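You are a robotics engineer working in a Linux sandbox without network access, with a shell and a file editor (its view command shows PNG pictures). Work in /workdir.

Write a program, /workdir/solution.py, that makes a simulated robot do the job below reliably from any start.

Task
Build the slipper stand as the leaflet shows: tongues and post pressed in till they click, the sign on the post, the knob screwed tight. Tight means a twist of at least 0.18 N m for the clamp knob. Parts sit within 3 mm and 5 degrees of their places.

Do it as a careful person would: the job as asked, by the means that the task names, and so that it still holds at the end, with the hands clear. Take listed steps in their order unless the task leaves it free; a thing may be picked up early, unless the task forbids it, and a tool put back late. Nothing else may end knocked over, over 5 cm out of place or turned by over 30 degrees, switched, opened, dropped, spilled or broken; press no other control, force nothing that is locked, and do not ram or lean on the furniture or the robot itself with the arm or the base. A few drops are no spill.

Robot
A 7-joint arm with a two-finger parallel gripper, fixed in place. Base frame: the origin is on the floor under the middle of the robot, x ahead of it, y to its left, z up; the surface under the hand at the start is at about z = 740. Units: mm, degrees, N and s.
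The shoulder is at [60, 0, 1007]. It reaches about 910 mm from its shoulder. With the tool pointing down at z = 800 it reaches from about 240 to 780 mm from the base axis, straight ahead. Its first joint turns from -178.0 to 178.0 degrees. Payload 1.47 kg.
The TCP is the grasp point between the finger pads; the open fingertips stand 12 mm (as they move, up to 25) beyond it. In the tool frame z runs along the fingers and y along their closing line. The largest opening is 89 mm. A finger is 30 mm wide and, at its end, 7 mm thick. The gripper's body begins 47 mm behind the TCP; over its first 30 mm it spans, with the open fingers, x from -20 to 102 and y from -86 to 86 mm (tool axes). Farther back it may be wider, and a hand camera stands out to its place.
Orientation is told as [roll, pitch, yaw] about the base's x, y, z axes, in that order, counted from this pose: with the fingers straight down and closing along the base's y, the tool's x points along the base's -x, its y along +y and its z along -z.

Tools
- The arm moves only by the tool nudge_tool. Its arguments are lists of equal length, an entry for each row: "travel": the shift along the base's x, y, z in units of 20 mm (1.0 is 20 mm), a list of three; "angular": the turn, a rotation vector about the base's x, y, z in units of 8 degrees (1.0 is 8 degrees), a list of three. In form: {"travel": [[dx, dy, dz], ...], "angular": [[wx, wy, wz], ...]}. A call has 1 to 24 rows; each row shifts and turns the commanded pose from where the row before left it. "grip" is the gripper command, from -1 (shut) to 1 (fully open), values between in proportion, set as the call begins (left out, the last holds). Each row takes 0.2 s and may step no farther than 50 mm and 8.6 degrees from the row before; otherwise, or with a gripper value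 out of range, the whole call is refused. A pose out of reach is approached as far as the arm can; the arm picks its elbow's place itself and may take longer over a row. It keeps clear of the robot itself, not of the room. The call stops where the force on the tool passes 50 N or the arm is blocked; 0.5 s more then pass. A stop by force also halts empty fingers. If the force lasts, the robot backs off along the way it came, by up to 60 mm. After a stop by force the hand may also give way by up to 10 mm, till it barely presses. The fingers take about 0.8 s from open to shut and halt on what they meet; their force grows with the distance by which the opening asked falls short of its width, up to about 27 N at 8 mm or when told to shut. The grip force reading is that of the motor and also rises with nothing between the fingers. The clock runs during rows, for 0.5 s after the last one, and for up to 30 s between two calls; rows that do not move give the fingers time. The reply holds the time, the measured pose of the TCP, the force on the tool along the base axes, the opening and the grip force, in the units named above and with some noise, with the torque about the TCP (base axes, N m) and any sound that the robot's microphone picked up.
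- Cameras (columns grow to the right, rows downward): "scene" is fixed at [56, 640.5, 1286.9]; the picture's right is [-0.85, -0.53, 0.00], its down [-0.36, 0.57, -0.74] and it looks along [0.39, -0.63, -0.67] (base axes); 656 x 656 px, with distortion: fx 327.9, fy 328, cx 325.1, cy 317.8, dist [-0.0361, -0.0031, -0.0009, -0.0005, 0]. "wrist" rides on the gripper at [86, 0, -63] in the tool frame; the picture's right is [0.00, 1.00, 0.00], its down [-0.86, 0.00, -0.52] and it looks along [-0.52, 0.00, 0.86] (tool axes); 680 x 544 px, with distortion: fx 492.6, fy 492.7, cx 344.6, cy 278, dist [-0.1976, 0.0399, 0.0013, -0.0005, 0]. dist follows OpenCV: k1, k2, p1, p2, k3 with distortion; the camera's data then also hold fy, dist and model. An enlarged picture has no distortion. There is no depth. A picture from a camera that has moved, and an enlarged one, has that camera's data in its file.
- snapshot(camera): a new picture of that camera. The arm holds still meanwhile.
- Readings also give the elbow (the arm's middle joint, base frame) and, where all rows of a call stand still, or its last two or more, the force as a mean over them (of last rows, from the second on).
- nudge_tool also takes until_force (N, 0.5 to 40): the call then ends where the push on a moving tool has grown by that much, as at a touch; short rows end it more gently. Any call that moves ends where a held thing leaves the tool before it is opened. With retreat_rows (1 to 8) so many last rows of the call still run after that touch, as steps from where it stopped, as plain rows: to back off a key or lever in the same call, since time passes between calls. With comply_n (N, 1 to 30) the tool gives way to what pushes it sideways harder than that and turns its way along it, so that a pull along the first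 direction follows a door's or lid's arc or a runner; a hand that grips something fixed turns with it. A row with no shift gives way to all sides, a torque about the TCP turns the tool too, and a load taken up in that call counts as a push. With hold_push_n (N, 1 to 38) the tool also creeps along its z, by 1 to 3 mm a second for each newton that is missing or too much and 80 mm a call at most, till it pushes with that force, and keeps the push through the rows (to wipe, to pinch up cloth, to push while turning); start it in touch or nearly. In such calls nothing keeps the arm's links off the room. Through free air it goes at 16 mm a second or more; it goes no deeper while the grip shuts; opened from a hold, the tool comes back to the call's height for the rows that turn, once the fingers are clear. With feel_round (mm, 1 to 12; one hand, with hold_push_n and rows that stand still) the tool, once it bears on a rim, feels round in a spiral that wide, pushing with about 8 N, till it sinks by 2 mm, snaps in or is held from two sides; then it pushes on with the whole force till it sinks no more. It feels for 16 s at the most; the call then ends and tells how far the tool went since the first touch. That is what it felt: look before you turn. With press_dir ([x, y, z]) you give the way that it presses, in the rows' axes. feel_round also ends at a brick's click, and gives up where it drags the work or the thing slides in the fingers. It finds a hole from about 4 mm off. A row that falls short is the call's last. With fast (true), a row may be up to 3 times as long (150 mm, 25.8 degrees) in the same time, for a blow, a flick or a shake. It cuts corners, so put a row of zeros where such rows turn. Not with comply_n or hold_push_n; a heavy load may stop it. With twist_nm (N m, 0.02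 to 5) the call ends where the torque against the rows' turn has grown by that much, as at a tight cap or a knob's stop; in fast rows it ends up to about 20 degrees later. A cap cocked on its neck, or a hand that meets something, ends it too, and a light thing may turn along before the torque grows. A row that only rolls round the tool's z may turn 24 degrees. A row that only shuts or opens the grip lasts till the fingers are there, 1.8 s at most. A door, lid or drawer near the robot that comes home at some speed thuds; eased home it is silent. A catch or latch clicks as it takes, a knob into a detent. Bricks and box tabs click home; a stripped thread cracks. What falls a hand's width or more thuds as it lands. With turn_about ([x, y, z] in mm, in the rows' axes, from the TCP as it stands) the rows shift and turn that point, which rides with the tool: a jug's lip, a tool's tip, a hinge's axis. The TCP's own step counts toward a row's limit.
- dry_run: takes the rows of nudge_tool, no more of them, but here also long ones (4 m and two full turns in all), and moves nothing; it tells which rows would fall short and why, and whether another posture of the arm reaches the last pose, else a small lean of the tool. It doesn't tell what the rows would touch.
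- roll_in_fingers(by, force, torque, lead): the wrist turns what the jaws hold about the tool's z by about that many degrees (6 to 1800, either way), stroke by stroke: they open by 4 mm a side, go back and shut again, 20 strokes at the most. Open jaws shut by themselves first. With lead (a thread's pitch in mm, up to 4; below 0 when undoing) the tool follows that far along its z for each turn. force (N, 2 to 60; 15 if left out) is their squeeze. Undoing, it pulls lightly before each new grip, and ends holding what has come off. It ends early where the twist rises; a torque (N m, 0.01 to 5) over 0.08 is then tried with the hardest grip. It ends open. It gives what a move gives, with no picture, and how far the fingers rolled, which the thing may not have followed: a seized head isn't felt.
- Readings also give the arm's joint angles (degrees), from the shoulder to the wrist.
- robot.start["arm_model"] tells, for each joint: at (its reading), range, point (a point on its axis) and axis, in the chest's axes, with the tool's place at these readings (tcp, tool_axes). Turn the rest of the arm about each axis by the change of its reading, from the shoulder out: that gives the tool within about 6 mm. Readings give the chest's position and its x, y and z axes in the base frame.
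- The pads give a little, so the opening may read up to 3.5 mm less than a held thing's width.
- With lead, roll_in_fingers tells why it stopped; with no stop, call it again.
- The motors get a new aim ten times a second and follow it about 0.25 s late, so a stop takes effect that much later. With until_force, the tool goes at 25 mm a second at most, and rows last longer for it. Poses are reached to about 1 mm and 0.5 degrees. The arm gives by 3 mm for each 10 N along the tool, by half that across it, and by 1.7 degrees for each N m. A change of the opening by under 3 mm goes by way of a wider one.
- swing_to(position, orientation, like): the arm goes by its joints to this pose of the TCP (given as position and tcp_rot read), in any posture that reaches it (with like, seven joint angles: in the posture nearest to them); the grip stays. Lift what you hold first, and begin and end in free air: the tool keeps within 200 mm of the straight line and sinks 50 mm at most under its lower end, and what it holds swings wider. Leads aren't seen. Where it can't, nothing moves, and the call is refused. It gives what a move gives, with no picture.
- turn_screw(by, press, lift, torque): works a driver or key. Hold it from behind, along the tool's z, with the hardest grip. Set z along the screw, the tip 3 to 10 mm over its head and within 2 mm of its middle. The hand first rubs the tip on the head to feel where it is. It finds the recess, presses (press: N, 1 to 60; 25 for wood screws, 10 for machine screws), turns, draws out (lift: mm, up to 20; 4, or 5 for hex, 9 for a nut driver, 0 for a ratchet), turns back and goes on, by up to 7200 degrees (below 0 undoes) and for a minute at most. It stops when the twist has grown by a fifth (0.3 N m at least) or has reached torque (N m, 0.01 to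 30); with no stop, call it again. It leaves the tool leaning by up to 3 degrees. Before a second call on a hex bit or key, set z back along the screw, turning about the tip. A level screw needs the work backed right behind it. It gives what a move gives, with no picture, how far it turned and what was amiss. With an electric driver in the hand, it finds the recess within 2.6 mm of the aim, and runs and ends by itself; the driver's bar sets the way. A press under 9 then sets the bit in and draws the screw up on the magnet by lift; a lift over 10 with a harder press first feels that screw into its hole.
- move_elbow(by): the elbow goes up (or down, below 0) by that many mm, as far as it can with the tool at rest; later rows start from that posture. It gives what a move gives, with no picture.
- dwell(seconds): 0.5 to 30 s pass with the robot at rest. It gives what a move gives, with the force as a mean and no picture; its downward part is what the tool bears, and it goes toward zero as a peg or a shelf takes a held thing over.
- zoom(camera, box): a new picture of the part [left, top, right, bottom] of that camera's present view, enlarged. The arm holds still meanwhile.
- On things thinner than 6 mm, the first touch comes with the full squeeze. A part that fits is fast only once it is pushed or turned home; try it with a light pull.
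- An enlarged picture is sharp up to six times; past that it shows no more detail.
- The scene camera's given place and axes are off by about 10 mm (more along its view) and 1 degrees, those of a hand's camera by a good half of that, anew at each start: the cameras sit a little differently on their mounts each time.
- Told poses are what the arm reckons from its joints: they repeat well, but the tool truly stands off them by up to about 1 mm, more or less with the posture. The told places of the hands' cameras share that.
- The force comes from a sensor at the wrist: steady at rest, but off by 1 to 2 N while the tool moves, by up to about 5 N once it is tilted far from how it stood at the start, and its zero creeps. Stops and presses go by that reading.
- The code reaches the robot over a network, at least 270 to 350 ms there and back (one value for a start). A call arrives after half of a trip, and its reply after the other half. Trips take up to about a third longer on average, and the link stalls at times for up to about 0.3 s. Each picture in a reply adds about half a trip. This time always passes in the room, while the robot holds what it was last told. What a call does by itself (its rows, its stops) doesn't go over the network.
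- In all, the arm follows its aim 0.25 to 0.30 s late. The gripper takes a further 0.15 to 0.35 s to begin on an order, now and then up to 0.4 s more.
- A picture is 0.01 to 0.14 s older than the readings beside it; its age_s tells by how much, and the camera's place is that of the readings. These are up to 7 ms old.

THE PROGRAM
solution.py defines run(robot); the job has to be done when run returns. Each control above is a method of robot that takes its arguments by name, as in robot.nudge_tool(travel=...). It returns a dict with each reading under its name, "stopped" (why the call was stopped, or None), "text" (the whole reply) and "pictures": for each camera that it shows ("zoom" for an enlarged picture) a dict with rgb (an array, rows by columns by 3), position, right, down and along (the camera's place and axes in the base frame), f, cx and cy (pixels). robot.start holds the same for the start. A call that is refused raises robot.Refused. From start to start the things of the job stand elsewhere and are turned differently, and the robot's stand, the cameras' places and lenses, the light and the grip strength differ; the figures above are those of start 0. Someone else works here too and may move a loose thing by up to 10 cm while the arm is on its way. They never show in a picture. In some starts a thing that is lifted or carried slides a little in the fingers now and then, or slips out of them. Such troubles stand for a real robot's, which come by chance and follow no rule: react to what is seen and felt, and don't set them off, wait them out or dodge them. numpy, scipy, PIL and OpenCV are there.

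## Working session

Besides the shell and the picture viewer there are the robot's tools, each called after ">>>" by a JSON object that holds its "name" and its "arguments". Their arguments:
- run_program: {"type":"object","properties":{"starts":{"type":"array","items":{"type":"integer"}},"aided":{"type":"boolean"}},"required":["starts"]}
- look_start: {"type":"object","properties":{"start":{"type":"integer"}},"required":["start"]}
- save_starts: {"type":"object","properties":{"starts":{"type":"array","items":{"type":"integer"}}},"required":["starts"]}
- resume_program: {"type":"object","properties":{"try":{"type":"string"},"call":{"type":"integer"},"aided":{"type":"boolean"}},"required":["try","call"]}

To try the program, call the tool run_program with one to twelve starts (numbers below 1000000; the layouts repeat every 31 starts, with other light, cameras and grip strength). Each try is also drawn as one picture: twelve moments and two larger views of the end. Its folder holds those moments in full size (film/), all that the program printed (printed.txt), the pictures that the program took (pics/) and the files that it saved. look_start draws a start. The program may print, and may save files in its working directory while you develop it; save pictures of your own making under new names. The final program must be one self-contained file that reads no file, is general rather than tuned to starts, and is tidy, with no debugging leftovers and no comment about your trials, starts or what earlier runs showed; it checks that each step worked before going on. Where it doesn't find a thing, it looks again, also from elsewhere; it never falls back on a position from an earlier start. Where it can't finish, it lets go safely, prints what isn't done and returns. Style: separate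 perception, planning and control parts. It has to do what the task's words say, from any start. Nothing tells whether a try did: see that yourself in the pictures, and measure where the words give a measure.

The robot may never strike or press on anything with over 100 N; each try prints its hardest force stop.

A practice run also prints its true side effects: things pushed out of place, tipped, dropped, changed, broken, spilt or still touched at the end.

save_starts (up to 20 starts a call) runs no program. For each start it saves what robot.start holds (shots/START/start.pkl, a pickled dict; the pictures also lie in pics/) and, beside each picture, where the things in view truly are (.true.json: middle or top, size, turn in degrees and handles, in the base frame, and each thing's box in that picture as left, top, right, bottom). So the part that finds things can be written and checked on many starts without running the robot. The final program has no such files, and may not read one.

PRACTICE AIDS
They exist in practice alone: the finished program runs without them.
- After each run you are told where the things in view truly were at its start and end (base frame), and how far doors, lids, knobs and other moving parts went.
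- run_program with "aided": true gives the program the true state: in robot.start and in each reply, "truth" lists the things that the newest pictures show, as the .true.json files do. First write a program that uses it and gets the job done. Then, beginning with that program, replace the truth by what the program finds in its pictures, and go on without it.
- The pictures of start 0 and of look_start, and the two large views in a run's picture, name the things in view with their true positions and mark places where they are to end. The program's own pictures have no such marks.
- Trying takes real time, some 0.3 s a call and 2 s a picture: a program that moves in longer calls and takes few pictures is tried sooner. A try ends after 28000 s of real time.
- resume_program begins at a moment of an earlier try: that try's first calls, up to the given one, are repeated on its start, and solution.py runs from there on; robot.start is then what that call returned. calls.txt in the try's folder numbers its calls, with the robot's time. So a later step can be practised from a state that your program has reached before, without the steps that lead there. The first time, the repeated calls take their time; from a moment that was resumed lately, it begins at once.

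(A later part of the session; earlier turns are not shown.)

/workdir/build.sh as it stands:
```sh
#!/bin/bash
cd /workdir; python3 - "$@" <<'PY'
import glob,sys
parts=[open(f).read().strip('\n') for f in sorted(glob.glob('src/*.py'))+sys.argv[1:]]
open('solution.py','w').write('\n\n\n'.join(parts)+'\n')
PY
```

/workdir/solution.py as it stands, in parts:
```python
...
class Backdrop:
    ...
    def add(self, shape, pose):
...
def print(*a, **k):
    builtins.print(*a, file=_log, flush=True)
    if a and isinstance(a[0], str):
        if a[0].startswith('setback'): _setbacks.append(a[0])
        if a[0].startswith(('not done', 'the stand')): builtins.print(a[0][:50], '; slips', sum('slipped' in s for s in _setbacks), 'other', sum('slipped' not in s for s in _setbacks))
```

```bash
cd /workdir && sed -n 1,210p src/40_planning.py
```

```text
# ======================================================================================
# Planning
# ======================================================================================

TOOL_DOWN = make_pose(np.diag([-1.0, 1.0, -1.0]))
TILTS, RELEASE = (0, -15, 15, -30, 30, -45, 45, -58, 58, -70, 70), 16.0
LEANS = {LONG: (16,), SHORT: (16,), POST: (8, 16), SIGN: (16,), KNOB: (16, 30)}
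APPROACH = {LONG: 51.0, SHORT: 51.0, POST: 51.0, SIGN: 62.0, KNOB: 38.0}
# For each slant of the hand, how far from its tenon a part is held.
STATIONS = {LONG: {48: 122, 60: 122}, SHORT: {48: 94, 54: 94, 60: 94}, POST: {48: 120, 54: 140, 60: 158}}


class Kinematics:
    """The arm's chain, solved for many poses at once. Joint angles are in radians."""

    LOW = np.radians([-160, -60, -125, 20, -165, -80, -168])
    HIGH = np.radians([160, 85, 125, 168, 165, 160, 168])
    IDLE_STEPS = np.array([0, -0.06, 0.06, -0.2, 0.2])

    def __init__(self, start):
        model = start['arm_model']
        chest = make_pose(np.array(start['chest axes'], float).T, start['chest position'])
        self.zero = np.radians(model['at'])
        self.points = transform(chest, model['point'])
        self.axes = unit(np.array(model['axis']) @ chest[:3, :3].T)
        self.tool = chest @ make_pose(Rotation.from_matrix(np.array(model['tool_axes']).T).as_matrix(), model['tcp'])
        self.cross = np.array([np.cross(np.eye(3), axis) for axis in self.axes])

    def forward(self, joints):
        """Tool poses, and a point and the axis of each joint."""
        angles = np.atleast_2d(joints) - self.zero
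        sin, versin = np.sin(angles)[..., None, None], 1 - np.cos(angles)[..., None, None]
        turned, moved = np.tile(np.eye(3), (len(angles), 1, 1)), np.zeros((len(angles), 3))
        points, axes = np.empty((2, len(angles), 7, 3))
        for j, cross in enumerate(self.cross):
            points[:, j], axes[:, j] = turned @ self.points[j] + moved, turned @ self.axes[j]
            turned = turned @ (np.eye(3) + sin[:, j] * cross + versin[:, j] * (cross @ cross))
            moved = points[:, j] - turned @ self.points[j]
        poses = np.tile(np.eye(4), (len(angles), 1, 1))
        poses[:, :3, :3], poses[:, :3, 3] = turned @ self.tool[:3, :3], turned @ self.tool[:3, 3] + moved
        return poses, points, axes

    def converge(self, poses, joints, rounds=28, ease=True):
        """Joints near the given ones that reach the poses, and which of them do.

        With ease, the one motion that leaves the tool where it is goes to lessen the strain. Without,
        the joints go as they do when the tool moves in a straight line.
        """
        joints = np.array(joints, float)
        idle = np.tile([0.5, 0.1, -0.7, 0.0, 0.4, 0.1, -0.2], (len(joints), 1))[..., None]
        for round_ in range(rounds):
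            now, points, axes = self.forward(joints)
            spin = Rotation.from_matrix(poses[:, :3, :3] @ now[:, :3, :3].transpose(0, 2, 1)).as_rotvec()
            error = np.hstack([(poses[:, :3, 3] - now[:, :3, 3]) / 300, spin])[..., None]
            columns = np.concatenate([np.cross(axes, now[:, None, :3, 3] - points) / 300, axes], axis=2)
            for again in (False, True):
                rows = columns.transpose(0, 2, 1)
                steps = columns @ np.linalg.solve(rows @ columns + 1e-3 * np.eye(6), np.concatenate([error, rows @ idle], axis=2))
                step = steps[..., 0]
                if not again:
                    idle = unit(idle[..., 0] - steps[..., 1])[..., None]
                    columns[((joints <= self.LOW) & (step < 0)) | ((joints >= self.HIGH) & (step > 0))] = 0
            joints += step * np.minimum(1, (0.6 if ease else 0.1) / (np.abs(step).max(1, keepdims=True) + 1e-9))
            if ease and 3 < round_ < rounds - 5:
                trials = joints + self.IDLE_STEPS[:, None, None] * idle[..., 0]
                joints = trials[self.strain(trials).argmin(0), np.arange(len(joints))]
            joints = np.clip(joints, self.LOW, self.HIGH)
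        return joints, np.linalg.norm(error, axis=(1, 2)) < 2e-3

    def solutions(self, poses, near=None):
        """Several postures for each pose and their costs; the cost is infinite for a miss."""
        azimuth = np.arctan2(poses[:, 1, 3], poses[:, 0, 3] - self.points[0, 0])
        seeds = np.radians([[0, 20, 0, 100, roll, pitch, spin] for spin in (-110, 0, 110)
                            for roll, pitch in ((-60, 60), (60, 60), (0, -20))]
                           + [[-60 * side, 30, 60 * side, 130, 70 * side, -30, 100 * side] for side in (-1, 1)])
        seeds = seeds + azimuth[:, None, None] * np.eye(7)[0]
        joints, reached = self.converge(np.repeat(poses, seeds.shape[1], axis=0), seeds.reshape(-1, 7))
        cost = np.where(reached, self.strain(joints) + (0 if near is None else self.effort(joints, near)), np.inf)
        return joints.reshape(seeds.shape), cost.reshape(seeds.shape[:2])

    def solve(self, pose, near):
        """The best posture for a pose, or None."""
        (joints,), (cost,) = self.solutions(pose[None], near)
        return joints[cost.argmin()] if np.isfinite(cost.min()) else None

    def adapt(self, pose, joints):
        """The posture for a pose that is nearest to the given one, or None."""
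        (adapted,), (reached,) = self.converge(pose[None], [joints], ease=False)
        return adapted if reached else None

    @staticmethod
    def strain(joints):
        """How awkward postures are: near a limit, stretched, folded, with the elbow out or the wrist straight.

        With a straight wrist two of its joints are in line, and the arm cannot hold the tool steady.
        """
        _, lift, swivel, bend, roll, pitch, spin = np.moveaxis(np.degrees(joints), -1, 0)
        over = np.array([(np.abs(spin) - 120) / 25, (np.abs(roll) - 70) / 45, (60 - bend) / 18, (bend - 145) / 12,
                         (32 - np.abs(pitch)) / 8, -pitch / 70, (pitch - 120) / 20, (-25 - lift) / 20,
                         np.abs(swivel) / 80, np.abs(lift * np.sin(np.radians(swivel))) / 22])
        return (np.maximum(over, 0) ** 2).sum(0)

    @staticmethod
    def effort(joints, others):
        return 0.15 * (np.abs(joints - others) * (2.5, 1.5, 1, 1, 1, 1, 1)).sum(-1)


def box_skin(corners, spacing):
    """Points along the edges of a box."""
    low, high = corners.min(0), corners.max(0)
    ticks = [np.linspace(a, b, int(np.ceil((b - a) / spacing)) + 1) for a, b in zip(low, high)]
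    grid = np.array(list(itertools.product(*ticks)))
    return grid[(np.isclose(grid, low) | np.isclose(grid, high)).sum(1) >= 2]


PALM_SKIN = np.vstack([box_skin(corners, 11) for corners in palm_boxes()])


@functools.cache
def finger_skin(opening):
    return np.vstack([box_skin(corners, 6) for corners in finger_boxes(opening)])


def hand_skin(*openings):
    """Points on the hand, with the fingers at each of these openings."""
    return np.vstack([PALM_SKIN] + [finger_skin(round(min(opening, FULL_OPENING))) for opening in openings])


def way_out(tool):
    """The most upward direction in which the fingers slide off what is between them."""
    return unit(UP - tool[:3, 1] * tool[2, 1])


class Obstacles:
    """The height map grown by margins, for checking the hand and the arm against it.

    Below the eaves, which is the underside of the mounted sign, a second map holds that leaves the sign out.
    """

    BALL = np.vstack([[0, 0, -1], *[[r * np.cos(a), r * np.sin(a), -np.sqrt(1 - r * r)]
                                    for r in (0.7, 1.0) for a in np.arange(8) * np.pi / 4]])

    def __init__(self, world, but, sideways, above, slack):
        signs = world.mounted(SIGN)
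        maps = [world.heights(but)] + [world.heights([*but, sign]) for sign in signs]
        self.world, self.robot_radius = world, 150 - 3 * slack
        self.eaves = world.pose_of(signs[0])[2, 3] - sideways if signs else -np.inf
        self.near = np.array([cv2.dilate(heights, disc(sideways / world.CELL)) + above for heights in maps])
        self.far = cv2.dilate(maps[0], disc((16 - slack) / world.CELL)) + 10 - slack

    def hand_depths(self, poses, skin):
        """How deep each point of the hand is in something, at each pose."""
        points = skin @ poses[:, :3, :3].transpose(0, 2, 1) + poses[:, None, :3, 3]
        in_robot = self.robot_radius - np.hypot(points[..., 0] - 60, points[..., 1])
        tops = self.near[((points[..., 2] < self.eaves).astype(int), *self.world.index(points))]
        return np.maximum(tops - points[..., 2], in_robot)

    def arm_depths(self, poses, points):
        flange = poses[:, :3, 3] - poses[:, :3, 2] * 170
        wrist = poses[:, :3, 3] - poses[:, :3, 2] * 250
        forearm = [points[:, 4] + (points[:, 3] - points[:, 4]) * k for k in (0, 0.2, 0.4, 0.6, 0.8)]
        balls = [(flange, 48), ((flange + wrist) / 2, 48), (wrist, 55)] + [(centre, 75) for centre in forearm]
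        skin = np.concatenate([centre[:, None] + radius * self.BALL for centre, radius in balls], axis=1)
        return self.far[self.world.index(skin)] - skin[..., 2]

    def hand_clear(self, poses, skin):
        clear = (self.hand_depths(poses, skin[::8]) < 0).all(1)
        clear[clear] = (self.hand_depths(poses[clear], skin) < 0).all(1)
        return clear

    def arm_clear(self, poses, points):
        return (self.arm_depths(poses, points) < 0).all(1)


class Grip:
    """Where the tool sits on a part, and how wide the part is there.

    onset turns the part into the pose that it has once the fingers are shut: it may come to lie square to
    the pads, and it may count as one of the turns that look alike.
    """

    def __init__(self, pose, width, cost, onset):
        self.pose, self.width, self.cost, self.onset = pose, width, cost, onset
        self.opening, self.joints = width + 20, None

    def on(self, part_pose):
        return part_pose @ self.onset @ self.pose


def make_grip(shape, alike, down, across, tilt, station, depth, cost=0.0, lean=0.0):
    """A grip from above, in the part's axes, or None if the hand doesn't fit there or would squeeze the part out.

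    The fingers close along across and are tilted about it; their lowest edge is at station along the
    part and at depth under its top. With a lean, the hand rolls about the part's length.
    """
    along = np.cross(across, down)
    z = down * np.cos(np.radians(tilt)) + along * np.sin(np.radians(tilt))
    axes = np.column_stack([np.cross(across, z), across, z])
    lowest = across * (shape.middle @ across) + along * station + down * ((shape.corners @ down).min() + depth)
    tips = lowest + 15 * axes[:, 0] * np.sign(tilt)
    x, y, beyond = ((shape.edge_points - tips) @ axes).T
    surely, between, around = (y[(np.abs(x) < 15.5 + more) & (beyond < more)] for more in (-2.5, 0, 6))
    if len(surely) < 6 or np.ptp(surely) < max(9, np.ptp(around) - 4):
        return None
    pose = make_pose(axes, tips - fingertip(np.ptp(between)) * z)
    if (np.abs(transform(pose, PALM_SKIN) - shape.middle) < shape.size / 2 + 3).all(1).any():
        return None
    return Grip(pose, np.ptp(between), cost, alike @ twist(np.r_[0, 0, 0, along * np.radians(lean)], shape.middle))
```

```bash
cd /workdir && sed -n 248,580p src/40_planning.py
```

```text
def topples(rest):
    return any(rest is other for other in TOPPLING)


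def release_height(shape, rest, in_hand, width):
    """How far over the table a part must be let go, so that the opening hand stays clear; infinite if too far."""
    tool = resting(shape, rest, 0.0) @ inverse(in_hand)
    height = max(0.0, 0.3 - transform(tool, hand_skin(width, width + RELEASE))[:, 2].min())
    return height if tool[2, 2] < -0.45 and height < (12 if topples(rest) else 4) else np.inf


@functools.cache
def onward_grips(shape, rank):
    """A few unlike grips with which a part in one of its later rests can be taken and laid in an earlier one."""
    lying, kept = resting(shape, shape.rests[rank], 0.0), []
    for grip in sorted(carrying_grips(shape, lying), key=lambda grip: grip.cost):
        tool = grip.on(lying)
        if (transform(tool, hand_skin(grip.width, grip.width + 26))[:, 2].min() > 0.3
                and min(release_height(shape, rest, inverse(grip.pose), grip.width) for rest in shape.rests[:rank]) < np.inf
                and all(gap(tool, other.on(lying))[1] > 25 for other in kept)):
            kept.append(grip)
    return kept[:6]


# A part is taken with a grip; to be regripped it is laid at spot, with the arm at joints.
Move = collections.namedtuple('Move', 'part grip spot joints cost')
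# The shut hand goes from start along way, pressing on a part's top to drag it or else pushing it from behind.
Stroke = collections.namedtuple('Stroke', 'part start way pressing joints cost')


@functools.cache
def shut_hands():
    """Tool poses at all slants, the steepest first, with the lowest bit of the shut fingertips at the origin."""
    slants = [np.eye(4)] + [turn('z', azimuth) @ turn('y', slant) for slant in (18, 34, 48, 60, 70) for azimuth in range(0, 360, 20)]
    poses = np.array([slant @ turn('z', spin) @ TOOL_DOWN for slant in slants for spin in range(0, 360, 45)])
    for pose in poses:
        tips = transform(pose, box(30, 14, (fingertip(0), fingertip(0))))
        pose[:3, 3] = -tips[tips[:, 2] < tips[:, 2].min() + 1].mean(0)
    return poses


class Planner:
    """Chooses postures, grips, spots and paths that keep clear of all that is known."""

    def __init__(self, kinematics, world):
        self.kinematics, self.world = kinematics, world
        self.shunned = []

    def obstacles(self, but=(), sideways=2.0, above=0.2, slack=0.0):
        return Obstacles(self.world, but, sideways, above, slack)

    def failures(self, tool):
        """How often a pose of the tool like this one has come to nothing."""
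        return sum(np.less(gap(tool, failed), (12, 12)).all() for failed in self.shunned)

    def postures(self, poses, obstacles, skin, near=None, leaving=(), back=0.0):
        """Joints and cost for each tool pose; the cost is infinite where the pose is barred.

        The tool must be able to leave it by each of the shifts in leaving, and backwards by back.
        """
        poses = np.array(poses)
        joints, cost = np.zeros((len(poses), 7)), np.full(len(poses), np.inf)
        clear = np.flatnonzero(obstacles.hand_clear(poses, skin))
        if len(clear):
            options, costs = self.kinematics.solutions(poses[clear], near)
            row, column = np.nonzero(np.isfinite(costs))
            if len(row):
                at, held = poses[clear[row]], options[row, column]
                costs[row, column] += np.where(obstacles.arm_clear(at, self.kinematics.forward(held)[1]), 0, np.inf)
                for away in [shift(*way) @ at for way in leaving] + [at @ shift(z=-back)] * bool(back):
                    there, reached = self.kinematics.converge(away, held, 12, ease=False)
                    worsening = np.maximum(self.kinematics.strain(there) - self.kinematics.strain(held), 0)
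                    costs[row, column] += np.where(reached, worsening / 3, np.inf)
            joints[clear], cost[clear] = options[np.arange(len(clear)), costs.argmin(1)], costs.min(1)
        return joints, cost

    def best_seat(self, part, in_hand, opening, near=None):
        """The free seat that suits the arm best for a part held like this: seat, joints and cost."""
        seats = self.world.free_seats(part.shape)
        poses = [self.world.base @ seat @ inverse(in_hand) for seat in seats]
        skin = hand_skin(opening, opening + RELEASE)
        joints, costs = self.postures(poses, self.obstacles([part]), skin, near, leaving=[APPROACH[part.shape] * UP], back=30)
        return seats[costs.argmin()], joints[costs.argmin()], costs.min()

    def final_grips(self, part):
        """The mounting grips with which a seat can be reached."""
        grips = mounting_grips(part.shape)
        if part.shape in PLUGS:
            for grip in grips:
                grip.cost += self.best_seat(part, inverse(grip.pose), grip.width)[2]
        return [grip for grip in grips if np.isfinite(grip.cost)]

    def _clear_grips(self, part, grips, obstacles):
        """The grips for which the hand has room, cheapest first, each opened as wide as there is room for."""
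        for grip in sorted(grips, key=lambda grip: grip.cost):
            tool = grip.on(part.pose)
            way = np.array([shift(*(back * way_out(tool))) @ tool for back in (0, 20, 45)])
            for play, penalty in ((26, 0.0), (16, 0.4), (9, 1.2)) if tool[2, 2] < -0.3 else ():
                if obstacles.hand_clear(way, hand_skin(grip.width, grip.width + play)).all():
                    grip.opening = grip.width + play
                    yield grip.cost + penalty + 3 * self.failures(tool), grip
                    break

    def rank_grips(self, part, grips, near, ignoring=()):
        """The best dozen of the grips that can be taken on a part, each with its cost."""
        obstacles, ranked = self.obstacles(but=[part, *ignoring]), []
        clear = self._clear_grips(part, grips, obstacles)
        while len(ranked) < 12 and (batch := list(itertools.islice(clear, 60))):
            joints, costs = self.postures([grip.on(part.pose) for _, grip in batch], obstacles, PALM_SKIN, near, leaving=[45 * UP])
            for (cost, grip), posture, strain in zip(batch, joints, costs):
                if np.isfinite(strain):
                    grip.joints = posture
                    ranked.append((cost + strain, grip))
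        return sorted(ranked, key=lambda entry: entry[0])[:12]

    def spots(self, part, rest, origin, berth):
        """Poses on bare table, with costs: roomy ones near origin and the base are the cheapest."""
        room = self.world.room(but=[part])
        lying = resting(part.shape, rest, self.world.level)
        places = np.array([turn('z', azimuth) @ shift(radius) for radius in range(370, 700, 30) for azimuth in range(-56, 57, 4)])
        detour = sum(np.linalg.norm(places[:, :2, 3] - end[:2], axis=1) for end in (origin, self.world.base[:3, 3])) / 250
        spots = []
        for heading in range(0, 360, 20):
            poses = places @ turn('z', heading) @ lying
            outline = part.shape.skin @ poses[:, :3, :3].transpose(0, 2, 1) + poses[:, None, :3, 3]
            margin = room[self.world.index(outline)].min(1)
            cost = detour + np.maximum(0, berth - margin) / 25 + 2 * (np.abs(places[:, 0, 3] - 520) / 200) ** 2
            best = [i for i in np.argsort(cost) if margin[i] > 18][:22:2]
            spots += [(poses[i], cost[i]) for i in best]
        return np.array([pose for pose, _ in spots]).reshape(-1, 4, 4), np.array([cost for _, cost in spots])

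    def taking(self, part, near):
        """The next move towards mounting a part, or None."""
        finals = self.final_grips(part)
        moves = [Move(part, grip, None, None, cost) for cost, grip in self.rank_grips(part, finals, near)[:1]]
        if not moves or moves[0].cost > min(grip.cost for grip in finals) + 4:
            moves.append(self.relay(part, near, finals, self.obstacles(but=[part], sideways=8.0)))
        return min(filter(None, moves), key=lambda move: move.cost, default=None)

    def clearing(self, part, near):
        """A move that takes a loose neighbour out of the way of a part, or None."""
        grips = carrying_grips(part.shape, part.pose)
        neighbours = [other for other in self.world.parts if other is not part and other.pose is not None]
        for other in () if self.rank_grips(part, grips, near) else neighbours:
            if self.rank_grips(part, grips, near, ignoring=[other]):
                move = self.relay(other, near, self.final_grips(other), self.obstacles([other], 8.0), berth=110)
                if move:
                    return move
        return None

    def relay(self, part, near, finals, obstacles_then, berth=55):
        """A move to a spot at which one of the final grips can be taken, else to one in the next best rest, or None."""
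        shape, grips = part.shape, carrying_grips(part.shape, part.pose)
        for rank, rest in enumerate(shape.rests if finals else ()):
            heights = {grip: release_height(shape, rest, inverse(grip.pose), grip.width) for grip in grips}
            picks = self.rank_grips(part, [grip for grip in grips if np.isfinite(heights[grip])], near)
            if not picks:
                continue
            poses, costs = self.spots(part, rest, transform(part.pose, shape.middle), 130 if rank else berth)
            if len(poses) and not topples(rest):
                onward = onward_grips(shape, rank) if rank else finals[::1 + len(finals) // 6]
                costs += np.min([self._taking_costs(grip, poses, obstacles_then) for grip in onward], axis=0)
            move = self._carry(part, [(cost + heights[grip] / 4, grip, heights[grip]) for cost, grip in picks], poses, costs + 10 * rank)
            if move:
                return move
        return None

    def _taking_costs(self, grip, poses, obstacles):
        """What it would cost to take a part with this grip from each of the poses."""
        skin = hand_skin(grip.width, grip.width + 26)
        return grip.cost + self.postures(grip.on(poses), obstacles, skin, leaving=[60 * UP])[1]

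    def _carry(self, part, picks, spots, costs):
        """The cheapest pair of a grip and a spot, as a move, or None."""
        order = [i for i in np.argsort(costs)[:60] if np.isfinite(costs[i])]
        obstacles, best = self.obstacles(but=[part], sideways=8.0), None
        for cost, grip, height in picks if order else ():
            if best is None or cost + costs[order[0]] < best.cost:
                skin = hand_skin(grip.width, grip.width + RELEASE)
                joints, placing = self.postures(shift(z=height) @ spots[order] @ grip.pose, obstacles, skin, grip.joints, leaving=[45 * UP])
                total = cost + costs[order] + placing
                if total.min() < (best.cost if best else np.inf):
                    best = Move(part, grip, spots[order[total.argmin()]], joints[total.argmin()], total.min())
        return best

    def _escapes(self, part):
        """Level shifts that take a part towards open table within reach, each with what it gains or leads on to."""
        shape, world = part.shape, self.world
        obstacles, room = self.obstacles([part], 0.0, 0.0), np.minimum(world.room([part]), 50)
        core = shape.middle + (shape.skin - shape.middle) * (1 - 7 / shape.size)
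        lengthwise, lengths = bearing(part.pose[:3, shape.size.argmax()]), np.arange(0, 185, 5)
        for heading in np.arange(lengthwise, lengthwise + 360, 20):
            ways = np.outer(lengths, turn('z', heading)[:3, 0])
            points = transform(part.pose, core) + ways[:, None]
            hits = (obstacles.hand_depths(np.array([shift(*way) @ part.pose for way in ways]), core) > 0).sum(1)
            worth = (room[world.index(points)] - np.maximum(np.hypot(points[..., 0], points[..., 1]) - 700, 0)).mean(1)
            gains = np.where(np.maximum.accumulate(hits) > hits[0], -np.inf, worth - worth[0])
            for step in {min(gains.argmax(), most) for most in (6, 12)} - {0, 1}:
                yield ways[step], (gains[step:] * (lengths[step] / lengths[step:]) ** 0.7).max()

    def _touches(self, part):
        """Ways to move a part out with a fingertip: its first place, its way, whether it presses, and the cost."""
        shape, world = part.shape, self.world
        middle, bottom = transform(part.pose, shape.middle), transform(part.pose, shape.corners)[:, 2].min()
        third = part.pose[:3, shape.size.argmax()] * shape.size.max() / 3
        tops = world.stamp(np.zeros(world.CELLS, np.float32), [(shape, part.pose)])
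        flat = np.nonzero((tops > 0) & (cv2.morphologyEx(tops, cv2.MORPH_GRADIENT, disc(2)) < 6))
        flat = np.column_stack([np.transpose(flat) * world.CELL + world.CORNER, tops[flat]])
        for way, gain in self._escapes(part):
            ahead, aside = unit(way), unit(np.cross(way, UP))
            tipping = tops[world.index(flat + np.outer(0.65 * (flat[:, 2] - bottom), ahead))] == 0
            costs = np.abs((flat - middle) @ aside) / 6 + np.abs((flat - middle) @ ahead - 10) / 30 + 5 * tipping
            while costs.min(initial=np.inf) < 7:
                point = flat[costs.argmin()]
                yield point, way, True, costs.min() + 4 * (shape is KNOB) - gain / 8
                costs[np.linalg.norm(flat - point, axis=1) < 16] = np.inf
            for off in (0,) if shape is KNOB else (0, -1, 1):
                line = middle + off * third - np.outer(np.arange(0, 200, 2), ahead)
                behind = line[(tops[world.index(line)] > 0).argmin()]
                for lead, rise in itertools.product((6, 14, 24), (-3, shape.size.min() / 5)):
                    yield behind - lead * ahead + rise * UP, way + lead * ahead, False, 3 * abs(off) + (lead + rise) / 20 - gain / 8

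    def stroke(self, part, near):
        """A stroke of the shut fingertips that takes a part out of a place too tight for a grip, or None."""
        everything, others, skin, strokes = self.obstacles(), self.obstacles([part], 3.0, 1.5), hand_skin(0), []
        for point, way, pressing, cost in sorted(self._touches(part), key=lambda touch: touch[-1]):
            starts = shift(*point) @ shut_hands()
            for offset in [*np.linspace((0, 0, 0), way, 6), 35 * UP, way + 35 * UP]:
                starts = starts[others.hand_clear(shift(*offset) @ starts, skin)]
            starts = starts[everything.hand_clear(shift(z=4 * pressing) @ starts, skin)]
            if not len(starts):
                continue
            starts = starts[::1 + len(starts) // 40]
            joints, costs = self.postures(starts, others, skin, near, leaving=[35 * UP, way])
            costs += cost + 2 * (1 + starts[:, 2, 2]) + [3 * self.failures(start) for start in starts]
            if np.isfinite(costs).any():
                strokes.append(Stroke(part, starts[costs.argmin()], way, pressing, joints[costs.argmin()], costs.min()))
            if len(strokes) >= 10:
                break
        return min(strokes, key=lambda stroke: stroke.cost, default=None)

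    def drop_off(self, part, in_hand, opening, near):
        """A spot where the part can be laid down as it is held now, with the joints for it, or None."""
        obstacles, skin = self.obstacles(but=[part], sideways=8.0), hand_skin(opening, opening + RELEASE)
        for rest, alike in itertools.product(part.shape.rests, part.shape.alike):
            height = release_height(part.shape, rest, in_hand @ inverse(alike), opening)
            if np.isfinite(height):
                poses, costs = self.spots(part, rest, self.kinematics.forward(near)[0][0, :3, 3], 80)
                joints, placing = self.postures(shift(z=height) @ poses @ alike @ inverse(in_hand), obstacles, skin, near, leaving=[45 * UP])
                if np.isfinite(placing).any():
                    best = (costs + placing).argmin()
                    return poses[best] @ alike, joints[best]
        return None

    def outlook(self, target, distance, near, skin, slants=(0, 12, 24), yaws=range(0, 360, 30)):
        """A tool pose from which the camera looks down at target, or None.

        A slant tips the tool towards upright; the first one is the most wanted.
        """
        options = list(itertools.product(yaws, slants))
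        poses = [shift(*target) @ turn('z', yaw) @ turn('y', 31 - slant) @ TOOL_DOWN @ make_pose(CAMERA_IN_TOOL[:3, :3])
                 @ shift(y=15, z=-distance) @ inverse(CAMERA_IN_TOOL) for yaw, slant in options]
        _, cost = self.postures(poses, self.obstacles(sideways=24, above=24), skin, near)
        cost += np.abs([slant - slants[0] for _, slant in options]) / 20
        return poses[cost.argmin()] if np.isfinite(cost.min()) else None

    def _exits(self, pose, joints):
        """Ways up and away from a pose, each as a list of postures that begins with its own."""
        inward = -unit(np.r_[pose[:2, 3], 0])
        offsets = [(up, back) for up in (35, 90, 160, 240, 320) for back in (0, 60, 140, -80)]
        poses = np.array([shift(*(up * UP + back * inward)) @ pose for up, back in offsets])
        solved, reached = self.kinematics.converge(poses, np.tile(joints, (len(poses), 1)), ease=False)
        above = {up: posture for (up, back), posture, ok in zip(offsets, solved, reached) if ok and back == 0}
        exits = [[joints]]
        for (up, back), posture, ok in zip(offsets, solved, reached):
            if ok:
                exits.append([joints] + [above[h] for h in sorted(above) if h < up][:2 if back > 0 else None] + [posture])
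        return exits

    def _sweep(self, postures):
        steps = [np.linspace(a, b, int(np.abs(b - a).max() / 0.02) + 2)[1:] for a, b in zip(postures, postures[1:])]
        return self.kinematics.forward(np.vstack([postures[0], *steps]))

    def _depths(self, postures, obstacles, skin):
        poses, points, _ = self._sweep(postures)
        return np.hstack([obstacles.hand_depths(poses, skin), obstacles.arm_depths(poses, points)])

    def _crossings(self, starts, ends):
        """Routes between two sets of exits: first the direct ones, then those with the arm raised in between."""
        def toil(route):
            postures = np.array(route[0] + route[1][::-1])
            strain = self.kinematics.strain(np.array([route[0][-1], route[1][-1]])).sum()
            return self.kinematics.effort(postures[1:], postures[:-1]).sum() + 0.1 * strain

        routes = sorted(itertools.product(starts, ends), key=toil)
        for start, end in routes:
            yield start, [start[-1], end[-1]], end
        random = np.random.default_rng(0)
        for _ in range(200 if routes else 0):
            start, end = routes[random.integers(len(routes))]
            vias = start[-1] + (end[-1] - start[-1]) * np.sort(random.uniform(-0.4, 1.4, (2, 7)).clip(0, 1), axis=0)
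            vias[:, 1:4] = np.radians([random.uniform(-30, 15), 0, random.uniform(70, 120)])
            yield start, [start[-1], *vias, end[-1]], end

    def path(self, pose, joints, goal, skin, like=None):
        """A way from the present pose to goal that is clear of everything, or None.

        It is given as two lists of postures: those that lead out into the open, and those that lead on from there.
        """
        tight = self.obstacles(sideways=0.0, above=-2.0, slack=12.0)
        goal_joints = None if like is None else self.kinematics.adapt(goal, like)
        if goal_joints is None:
            (goal_joints,), (cost,) = self.postures([goal], tight, skin, joints)
            if not np.isfinite(cost):
                return None

        def leads_out(way):
            depths = self._depths(way, tight, skin)
            return (depths < np.maximum(depths[0], 0) + 1).all()

        exits = [list(filter(leads_out, ways)) for ways in (self._exits(pose, joints), self._exits(goal, goal_joints))]
        for margin, slack in ((22.0, 0.0), (8.0, 6.0)):
            wide = self.obstacles(sideways=margin, above=margin, slack=slack)
            starts, ends = ([way for way in ways if self._depths(way[-1:], wide, skin).max() < 0] for ways in exits)
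            for start, across, end in self._crossings(starts, ends):
                if self._depths(across, wide, skin).max() < 0:
                    return start, across + end[-2::-1]
        return None
```

```bash
cd /workdir && ./build.sh && python3 - <<'E'
import ast,re
src=open('solution.py').read(); t=ast.parse(src)
names=set()
for n in ast.walk(t):
    if isinstance(n,(ast.FunctionDef,ast.ClassDef)): names.add(n.name)
for n in t.body:
    if isinstance(n,ast.Assign):
        for x in ast.walk(n):
            if isinstance(x,ast.Name) and isinstance(x.ctx,ast.Store): names.add(x.id)
print('used once:',[n for n in sorted(names) if len(re.findall(r'\b'+n+r'\b',src))<2])
print('longest line',max(map(len,src.split('\n'))),'lines',src.count('\n'))
E
grep -nE "open\(|pickle|truth|print\(|import |sleep|TODO|debug|trial" solution.py; python3 -m pyflakes solution.py 2>&1 | head
```

```text
used once: []
longest line 141 lines 2357
10:import collections
11:import contextlib
12:import copy
13:import functools
14:import itertools
16:import cv2
17:import numpy as np
18:from scipy.spatial import ConvexHull
19:from scipy.spatial.transform import Rotation, Slerp
621:def footprint(points):
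657:        centre, length, width, angle = footprint(view.on_level(pixels, z))
662:            model = footprint(view.on_level(view.project(transform(pose, painted))[0], z))
1074:                trials = joints + self.IDLE_STEPS[:, None, None] * idle[..., 0]
1075:                joints = trials[self.strain(trials).argmin(0), np.arange(len(joints))]
2348:                print(f'setback while {name}: {setback}')
2353:        print('not done: ' + ', '.join(name for name, _ in steps) if steps else 'the stand is built')
python3.13: No module named pyflakes
```

```bash
cd /workdir && sed -i 's/trials = joints + self.IDLE_STEPS/options = joints + self.IDLE_STEPS/; s/joints = trials\[self.strain(trials)/joints = options[self.strain(options)/' src/40_planning.py && ./build.sh && grep -n "IDLE_STEPS\[" -A1 solution.py && python3 -c "import solution" && cp solution.py /tmp/sol_034.py && md5sum solution.py
```

```text
1074:                options = joints + self.IDLE_STEPS[:, None, None] * idle[..., 0]
1075-                joints = options[self.strain(options).argmin(0), np.arange(len(joints))]
779c12286bc27e0af4bee3f2ab55f557  solution.py
```

>>> {"name": "run_program", "arguments": {"starts": [2023,2024,2025,2026,2027,2028,2029,2030,2031,2032,2033,2034], "aided": false}}

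```text
start 2023: the program ran to its end; ended at 727 s after 278 calls; force stops 0; side effects: none; picture: runs/034_start2023/film.png
truly, at the start (base frame, mm): slipper stand base middle [416.0, 8.0, 753.0], turned -24.0 degrees; slipper sign middle [660.0, 75.0, 758.0], turned -73.0 degrees; short tongue middle [679.0, -196.0, 746.0], turned -77.0 degrees; short tongue middle [603.0, 249.0, 746.0], turned -106.0 degrees; long tongue middle [636.0, 357.0, 746.0], turned -103.0 degrees; long tongue middle [664.0, -104.0, 746.0], turned -83.0 degrees; stand post middle [749.0, 94.0, 749.0], turned 176.0 degrees; clamp knob middle [403.0, 356.0, 754.0], turned -19.0 degrees
truly, at the end (base frame, mm): slipper stand base middle [415.0, 7.0, 753.0], turned -25.0 degrees; slipper sign middle [415.0, 7.0, 974.0], turned -25.0 degrees; short tongue middle [337.0, -4.0, 815.0], turned -24.0 degrees; short tongue middle [457.0, -59.0, 815.0], turned -24.0 degrees; long tongue middle [373.0, 73.0, 840.0], turned 155.0 degrees; long tongue middle [492.0, 17.0, 840.0], turned -24.0 degrees; stand post middle [415.0, 7.0, 876.0], turned -25.0 degrees; clamp knob middle [415.0, 7.0, 1006.0], turned -93.0 degrees
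the stand is built

start 2024: the program ran to its end; ended at 992 s after 408 calls; force stops 0; side effects: none; picture: runs/034_start2024/film.png
truly, at the start (base frame, mm): slipper stand base middle [436.0, -59.0, 753.0], turned -62.0 degrees; slipper sign middle [623.0, -114.0, 758.0], turned -114.0 degrees; short tongue middle [549.0, -371.0, 746.0], turned -97.0 degrees; short tongue middle [669.0, 60.0, 746.0], turned -86.0 degrees; long tongue middle [700.0, 162.0, 746.0], turned -73.0 degrees; long tongue middle [618.0, -278.0, 746.0], turned -76.0 degrees; stand post middle [755.0, -111.0, 749.0], turned -180.0 degrees; clamp knob middle [379.0, 157.0, 754.0], turned 14.0 degrees
truly, at the end (base frame, mm): slipper stand base middle [437.0, -58.0, 753.0], turned -62.0 degrees; slipper sign middle [437.0, -59.0, 974.0], turned -62.0 degrees; short tongue middle [430.0, -136.0, 815.0], turned -63.0 degrees; short tongue middle [369.0, -20.0, 815.0], turned -63.0 degrees; long tongue middle [443.0, 20.0, 840.0], turned 117.0 degrees; long tongue middle [504.0, -97.0, 840.0], turned 117.0 degrees; stand post middle [437.0, -58.0, 876.0], turned 117.0 degrees; clamp knob middle [437.0, -58.0, 1006.0], turned -38.0 degrees; small nine tile middle [500.0, 255.0, 749.0], turned -78.0 degrees; small zero tile middle [500.0, 330.0, 749.0], turned -155.0 degrees; small seven tile middle [500.0, 400.0, 749.0], turned -70.0 degrees; small two tile middle [575.0, 255.0, 749.0], turned -65.0 degrees; small six tile middle [575.0, 330.0, 749.0], turned -105.0 degrees
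setback while mounting the short tongue: the short tongue slipped out of the fingers
setback while mounting the short tongue: the short tongue slipped out of the fingers
setback while mounting the sign: there is no clear path
the stand is built

start 2025: the program ran to its end; ended at 864 s after 337 calls; force stops 0; side effects: none; picture: runs/034_start2025/film.png
truly, at the start (base frame, mm): slipper stand base middle [595.0, 1.0, 753.0], turned -92.0 degrees; slipper sign middle [440.0, -25.0, 758.0], turned 99.0 degrees; short tongue middle [646.0, -319.0, 746.0], turned -99.0 degrees; short tongue middle [665.0, 170.0, 746.0], turned -90.0 degrees; long tongue middle [609.0, 255.0, 746.0], turned -78.0 degrees; long tongue middle [588.0, -187.0, 746.0], turned -73.0 degrees; stand post middle [768.0, 40.0, 749.0], turned 180.0 degrees; clamp knob middle [733.0, 331.0, 754.0], turned 95.0 degrees
truly, at the end (base frame, mm): slipper stand base middle [595.0, 1.0, 753.0], turned -92.0 degrees; slipper sign middle [595.0, 1.0, 974.0], turned 89.0 degrees; short tongue middle [555.0, 69.0, 815.0], turned -90.0 degrees; short tongue middle [551.0, -63.0, 815.0], turned -91.0 degrees; long tongue middle [635.0, -66.0, 840.0], turned -91.0 degrees; long tongue middle [639.0, 66.0, 840.0], turned -91.0 degrees; stand post middle [595.0, 1.0, 876.0], turned -91.0 degrees; clamp knob middle [595.0, 1.0, 1006.0], turned 80.0 degrees; small nine tile middle [500.0, 355.0, 749.0], turned -78.0 degrees; small zero tile middle [500.0, 430.0, 749.0], turned -155.0 degrees; small two tile middle [575.0, 355.0, 749.0], turned -65.0 degrees
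the stand is built

start 2026: the program ran to its end; ended at 1157 s after 486 calls; force stops 0; side effects: none; picture: runs/034_start2026/film.png
truly, at the start (base frame, mm): slipper stand base middle [571.0, -27.0, 753.0], turned 19.0 degrees; slipper sign middle [444.0, -236.0, 758.0], turned 69.0 degrees; short tongue middle [594.0, -293.0, 746.0], turned -63.0 degrees; short tongue middle [606.0, 126.0, 746.0], turned -91.0 degrees; long tongue middle [738.0, 269.0, 746.0], turned -107.0 degrees; long tongue middle [640.0, -188.0, 746.0], turned -87.0 degrees; stand post middle [755.0, -7.0, 749.0], turned -179.0 degrees; clamp knob middle [471.0, 138.0, 754.0], turned -61.0 degrees; small nine tile middle [500.0, 355.0, 749.0], turned -78.0 degrees; small two tile middle [575.0, 355.0, 749.0], turned -65.0 degrees
truly, at the end (base frame, mm): slipper stand base middle [502.0, -38.0, 753.0], turned 18.0 degrees; slipper sign middle [502.0, -38.0, 974.0], turned 19.0 degrees; short tongue middle [578.0, -58.0, 815.0], turned 18.0 degrees; short tongue middle [452.0, -98.0, 815.0], turned 17.0 degrees; long tongue middle [427.0, -19.0, 840.0], turned -163.0 degrees; long tongue middle [552.0, 22.0, 840.0], turned -163.0 degrees; stand post middle [502.0, -38.0, 876.0], turned 18.0 degrees; small nine tile middle [500.0, 355.0, 749.0], turned -78.0 degrees; small zero tile middle [500.0, 430.0, 749.0], turned -155.0 degrees; small two tile middle [575.0, 355.0, 749.0], turned -65.0 degrees
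setback while mounting the long tongue: the base is no longer where it was
setback while mounting the long tongue: the long tongue slipped out of the fingers
setback while mounting the short tongue: the short tongue slipped out of the fingers
setback while mounting the sign: the sign slipped out of the fingers
the stand is built

start 2027: the program ran to its end; ended at 745 s after 370 calls; force stops 0; side effects: stand post is still touched; picture: runs/034_start2027/film.png
truly, at the start (base frame, mm): slipper stand base middle [456.0, 10.0, 753.0], turned -117.0 degrees; slipper sign middle [598.0, -336.0, 758.0], turned -90.0 degrees; short tongue middle [733.0, -343.0, 746.0], turned -110.0 degrees; short tongue middle [674.0, 110.0, 746.0], turned -111.0 degrees; long tongue middle [712.0, 204.0, 746.0], turned -94.0 degrees; long tongue middle [720.0, -245.0, 746.0], turned -90.0 degrees; stand post middle [715.0, -84.0, 749.0], turned 155.0 degrees; clamp knob middle [712.0, 285.0, 754.0], turned -17.0 degrees; small nine tile middle [550.0, 305.0, 749.0], turned -78.0 degrees; small two tile middle [625.0, 305.0, 749.0], turned -65.0 degrees; small zero tile middle [550.0, 380.0, 749.0], turned -155.0 degrees; small six tile middle [625.0, 380.0, 749.0], turned -105.0 degrees
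truly, at the end (base frame, mm): slipper stand base middle [456.0, 10.0, 753.0], turned -117.0 degrees; slipper sign middle [598.0, -336.0, 758.0], turned -90.0 degrees; short tongue middle [733.0, -343.0, 746.0], turned -110.0 degrees; short tongue middle [674.0, 110.0, 746.0], turned -111.0 degrees; long tongue middle [464.0, -68.0, 840.0], turned 64.0 degrees; long tongue middle [523.0, 49.0, 840.0], turned 63.0 degrees; stand post middle [474.0, 0.0, 1242.0], turned 90.0 degrees; clamp knob middle [712.0, 285.0, 754.0], turned -17.0 degrees
setback while mounting the long tongue: the long tongue is no longer where it was
setback while mounting the post: the post slipped out of the fingers
setback while mounting the post: the post does not click in
setback while mounting the post: there is no room to put the post down
setback while mounting the post: there is no room to put the post down
setback while mounting the post: there is no room to put the post down
setback while mounting the post: there is no room to put the post down
setback while mounting the post: there is no room to put the post down
setback while mounting the post: there is no room to put the post down
setback while mounting the post: there is no room to put the post down
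setback while mounting the post: there is no room to put the post down
not done: mounting the post, mounting the short tongue, mounting the short tongue, mounting the sign, mounting the knob, tightening the knob

start 2028: the program ran to its end; ended at 845 s after 328 calls; force stops 0; side effects: none; picture: runs/034_start2028/film.png
truly, at the start (base frame, mm): slipper stand base middle [606.0, -1.0, 753.0], turned -95.0 degrees; slipper sign middle [403.0, 22.0, 758.0], turned -111.0 degrees; short tongue middle [680.0, -303.0, 746.0], turned -80.0 degrees; short tongue middle [578.0, 164.0, 746.0], turned -92.0 degrees; long tongue middle [678.0, 240.0, 746.0], turned -90.0 degrees; long tongue middle [648.0, -197.0, 746.0], turned -96.0 degrees; stand post middle [745.0, 0.0, 749.0], turned -179.0 degrees; clamp knob middle [520.0, -214.0, 754.0], turned -71.0 degrees
truly, at the end (base frame, mm): slipper stand base middle [606.0, -1.0, 753.0], turned -95.0 degrees; slipper sign middle [606.0, -1.0, 974.0], turned -95.0 degrees; short tongue middle [570.0, 68.0, 815.0], turned -96.0 degrees; short tongue middle [558.0, -63.0, 815.0], turned -96.0 degrees; long tongue middle [642.0, -70.0, 840.0], turned -96.0 degrees; long tongue middle [653.0, 61.0, 840.0], turned -96.0 degrees; stand post middle [606.0, -1.0, 876.0], turned -95.0 degrees; clamp knob middle [606.0, -1.0, 1006.0], turned -72.0 degrees
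the stand is built

start 2029: the program ran to its end; ended at 1521 s after 652 calls; force stops 0; side effects: none; picture: runs/034_start2029/film.png
truly, at the start (base frame, mm): slipper stand base middle [579.0, -8.0, 753.0], turned -1.0 degrees; slipper sign middle [411.0, -127.0, 758.0], turned 7.0 degrees; short tongue middle [529.0, -301.0, 746.0], turned -64.0 degrees; short tongue middle [634.0, 164.0, 746.0], turned -77.0 degrees; long tongue middle [677.0, 262.0, 746.0], turned -80.0 degrees; long tongue middle [636.0, -188.0, 746.0], turned -85.0 degrees; stand post middle [765.0, -22.0, 749.0], turned -179.0 degrees; clamp knob middle [381.0, 126.0, 754.0], turned 54.0 degrees
truly, at the end (base frame, mm): slipper stand base middle [579.0, -8.0, 753.0], turned -1.0 degrees; short tongue middle [644.0, -51.0, 815.0], turned 0.0 degrees; short tongue middle [512.0, -48.0, 815.0], turned 0.0 degrees; long tongue middle [646.0, 33.0, 840.0], turned 178.0 degrees; long tongue middle [514.0, 36.0, 840.0], turned 0.0 degrees; stand post middle [579.0, -8.0, 876.0], turned 179.0 degrees; small nine tile middle [500.0, 355.0, 749.0], turned -78.0 degrees; small zero tile middle [500.0, 430.0, 749.0], turned -155.0 degrees; small two tile middle [575.0, 355.0, 749.0], turned -65.0 degrees
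setback while mounting the post: the post slipped out of the fingers
setback while mounting the post: the post slipped out of the fingers
setback while mounting the sign: the sign slipped out of the fingers
the stand is built

start 2030: the program ran to its end; ended at 728 s after 278 calls; force stops 0; side effects: none; picture: runs/034_start2030/film.png
truly, at the start (base frame, mm): slipper stand base middle [503.0, 20.0, 753.0], turned 3.0 degrees; slipper sign middle [481.0, -304.0, 758.0], turned 113.0 degrees; short tongue middle [621.0, -291.0, 746.0], turned -100.0 degrees; short tongue middle [731.0, 183.0, 746.0], turned -86.0 degrees; long tongue middle [574.0, 267.0, 746.0], turned -86.0 degrees; long tongue middle [685.0, -195.0, 746.0], turned -88.0 degrees; stand post middle [729.0, -3.0, 749.0], turned -180.0 degrees; clamp knob middle [497.0, -181.0, 754.0], turned 160.0 degrees
truly, at the end (base frame, mm): slipper stand base middle [503.0, 20.0, 753.0], turned 3.0 degrees; slipper sign middle [503.0, 20.0, 974.0], turned -175.0 degrees; short tongue middle [571.0, -18.0, 815.0], turned 5.0 degrees; short tongue middle [439.0, -26.0, 815.0], turned 4.0 degrees; long tongue middle [566.0, 66.0, 840.0], turned -178.0 degrees; long tongue middle [434.0, 58.0, 840.0], turned 4.0 degrees; stand post middle [503.0, 20.0, 876.0], turned 3.0 degrees; clamp knob middle [503.0, 20.0, 1006.0], turned 150.0 degrees
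the stand is built

start 2031: the program ran to its end; ended at 741 s after 286 calls; force stops 0; side effects: none; picture: runs/034_start2031/film.png
truly, at the start (base frame, mm): slipper stand base middle [467.0, 42.0, 753.0], turned -159.0 degrees; slipper sign middle [447.0, -216.0, 758.0], turned 146.0 degrees; short tongue middle [612.0, -271.0, 746.0], turned -82.0 degrees; short tongue middle [626.0, 223.0, 746.0], turned -89.0 degrees; long tongue middle [725.0, 332.0, 746.0], turned -100.0 degrees; long tongue middle [669.0, -158.0, 746.0], turned -86.0 degrees; stand post middle [705.0, 33.0, 749.0], turned 173.0 degrees; clamp knob middle [594.0, 308.0, 754.0], turned -107.0 degrees; small nine tile middle [500.0, 405.0, 749.0], turned -78.0 degrees; small two tile middle [575.0, 405.0, 749.0], turned -65.0 degrees; small zero tile middle [500.0, 480.0, 749.0], turned -155.0 degrees; small six tile middle [575.0, 480.0, 749.0], turned -105.0 degrees
truly, at the end (base frame, mm): slipper stand base middle [467.0, 42.0, 753.0], turned -159.0 degrees; slipper sign middle [467.0, 42.0, 974.0], turned -158.0 degrees; short tongue middle [513.0, 105.0, 815.0], turned -159.0 degrees; short tongue middle [391.0, 57.0, 815.0], turned -158.0 degrees; long tongue middle [421.0, -21.0, 840.0], turned 22.0 degrees; long tongue middle [544.0, 27.0, 840.0], turned 21.0 degrees; stand post middle [467.0, 42.0, 876.0], turned -158.0 degrees; clamp knob middle [467.0, 42.0, 1006.0], turned -165.0 degrees
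the stand is built

start 2032: the program ran to its end; ended at 863 s after 325 calls; force stops 0; side effects: none; picture: runs/034_start2032/film.png
truly, at the start (base frame, mm): slipper stand base middle [439.0, -149.0, 753.0], turned 1.0 degrees; slipper sign middle [629.0, -417.0, 758.0], turned 175.0 degrees; short tongue middle [619.0, -340.0, 746.0], turned -102.0 degrees; short tongue middle [537.0, 45.0, 746.0], turned -107.0 degrees; long tongue middle [687.0, 203.0, 746.0], turned -78.0 degrees; long tongue middle [671.0, -260.0, 746.0], turned -88.0 degrees; stand post middle [650.0, -52.0, 749.0], turned -179.0 degrees; clamp knob middle [503.0, 134.0, 754.0], turned 174.0 degrees
truly, at the end (base frame, mm): slipper stand base middle [439.0, -149.0, 753.0], turned 1.0 degrees; slipper sign middle [439.0, -149.0, 974.0], turned -178.0 degrees; short tongue middle [506.0, -190.0, 815.0], turned 0.0 degrees; short tongue middle [374.0, -192.0, 815.0], turned 0.0 degrees; long tongue middle [372.0, -108.0, 840.0], turned 0.0 degrees; long tongue middle [504.0, -106.0, 840.0], turned 0.0 degrees; stand post middle [439.0, -149.0, 876.0], turned 0.0 degrees; clamp knob middle [439.0, -149.0, 1006.0], turned 114.0 degrees; small nine tile middle [500.0, 305.0, 749.0], turned -78.0 degrees; small zero tile middle [500.0, 380.0, 749.0], turned -155.0 degrees; small two tile middle [575.0, 305.0, 749.0], turned -65.0 degrees; small seven tile middle [500.0, 450.0, 749.0], turned -70.0 degrees; small six tile middle [575.0, 380.0, 749.0], turned -105.0 degrees
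setback while mounting the sign: the sign is no longer where it was
the stand is built

start 2033: the program ran to its end; ended at 822 s after 315 calls; force stops 0; side effects: none; picture: runs/034_start2033/film.png
truly, at the start (base frame, mm): slipper stand base middle [555.0, 25.0, 753.0], turned -174.0 degrees; slipper sign middle [487.0, -188.0, 758.0], turned 134.0 degrees; short tongue middle [668.0, -313.0, 746.0], turned -95.0 degrees; short tongue middle [755.0, 164.0, 746.0], turned -79.0 degrees; long tongue middle [661.0, 253.0, 746.0], turned -82.0 degrees; long tongue middle [678.0, -213.0, 746.0], turned -90.0 degrees; stand post middle [741.0, -27.0, 749.0], turned -179.0 degrees; clamp knob middle [468.0, 157.0, 754.0], turned 97.0 degrees
truly, at the end (base frame, mm): slipper stand base middle [555.0, 25.0, 753.0], turned -173.0 degrees; slipper sign middle [555.0, 25.0, 974.0], turned -173.0 degrees; short tongue middle [616.0, 74.0, 815.0], turned -172.0 degrees; short tongue middle [485.0, 59.0, 815.0], turned -173.0 degrees; long tongue middle [626.0, -9.0, 840.0], turned -172.0 degrees; long tongue middle [495.0, -24.0, 840.0], turned 6.0 degrees; stand post middle [555.0, 25.0, 876.0], turned -173.0 degrees; clamp knob middle [555.0, 25.0, 1006.0], turned 62.0 degrees
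the stand is built

start 2034: the program ran to its end; ended at 1279 s after 565 calls; force stops 0; side effects: none; picture: runs/034_start2034/film.png
truly, at the start (base frame, mm): slipper stand base middle [503.0, -69.0, 753.0], turned 3.0 degrees; slipper sign middle [468.0, -234.0, 758.0], turned -41.0 degrees; short tongue middle [624.0, -325.0, 746.0], turned -105.0 degrees; short tongue middle [762.0, 183.0, 746.0], turned -90.0 degrees; long tongue middle [673.0, 271.0, 746.0], turned -102.0 degrees; long tongue middle [695.0, -201.0, 746.0], turned -92.0 degrees; stand post middle [718.0, 2.0, 749.0], turned -160.0 degrees; clamp knob middle [546.0, 129.0, 754.0], turned -4.0 degrees
truly, at the end (base frame, mm): slipper stand base middle [503.0, -68.0, 753.0], turned 3.0 degrees; slipper sign middle [504.0, -68.0, 974.0], turned 4.0 degrees; short tongue middle [572.0, -106.0, 815.0], turned 3.0 degrees; long tongue middle [435.0, -29.0, 840.0], turned -177.0 degrees; long tongue middle [567.0, -22.0, 840.0], turned 3.0 degrees; stand post middle [503.0, -68.0, 876.0], turned 3.0 degrees; clamp knob middle [503.0, -68.0, 1006.0], turned -61.0 degrees; small nine tile middle [550.0, 355.0, 749.0], turned -78.0 degrees
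setback while mounting the long tongue: the long tongue is no longer where it was
setback while mounting the short tongue: the short tongue slipped out of the fingers
setback while mounting the short tongue: the short tongue slipped out of the fingers
setback while mounting the sign: the sign is not where it should be in the fingers
setback while mounting the sign: the sign slipped out of the fingers
setback while mounting the sign: the sign slipped out of the fingers
the stand is built
```

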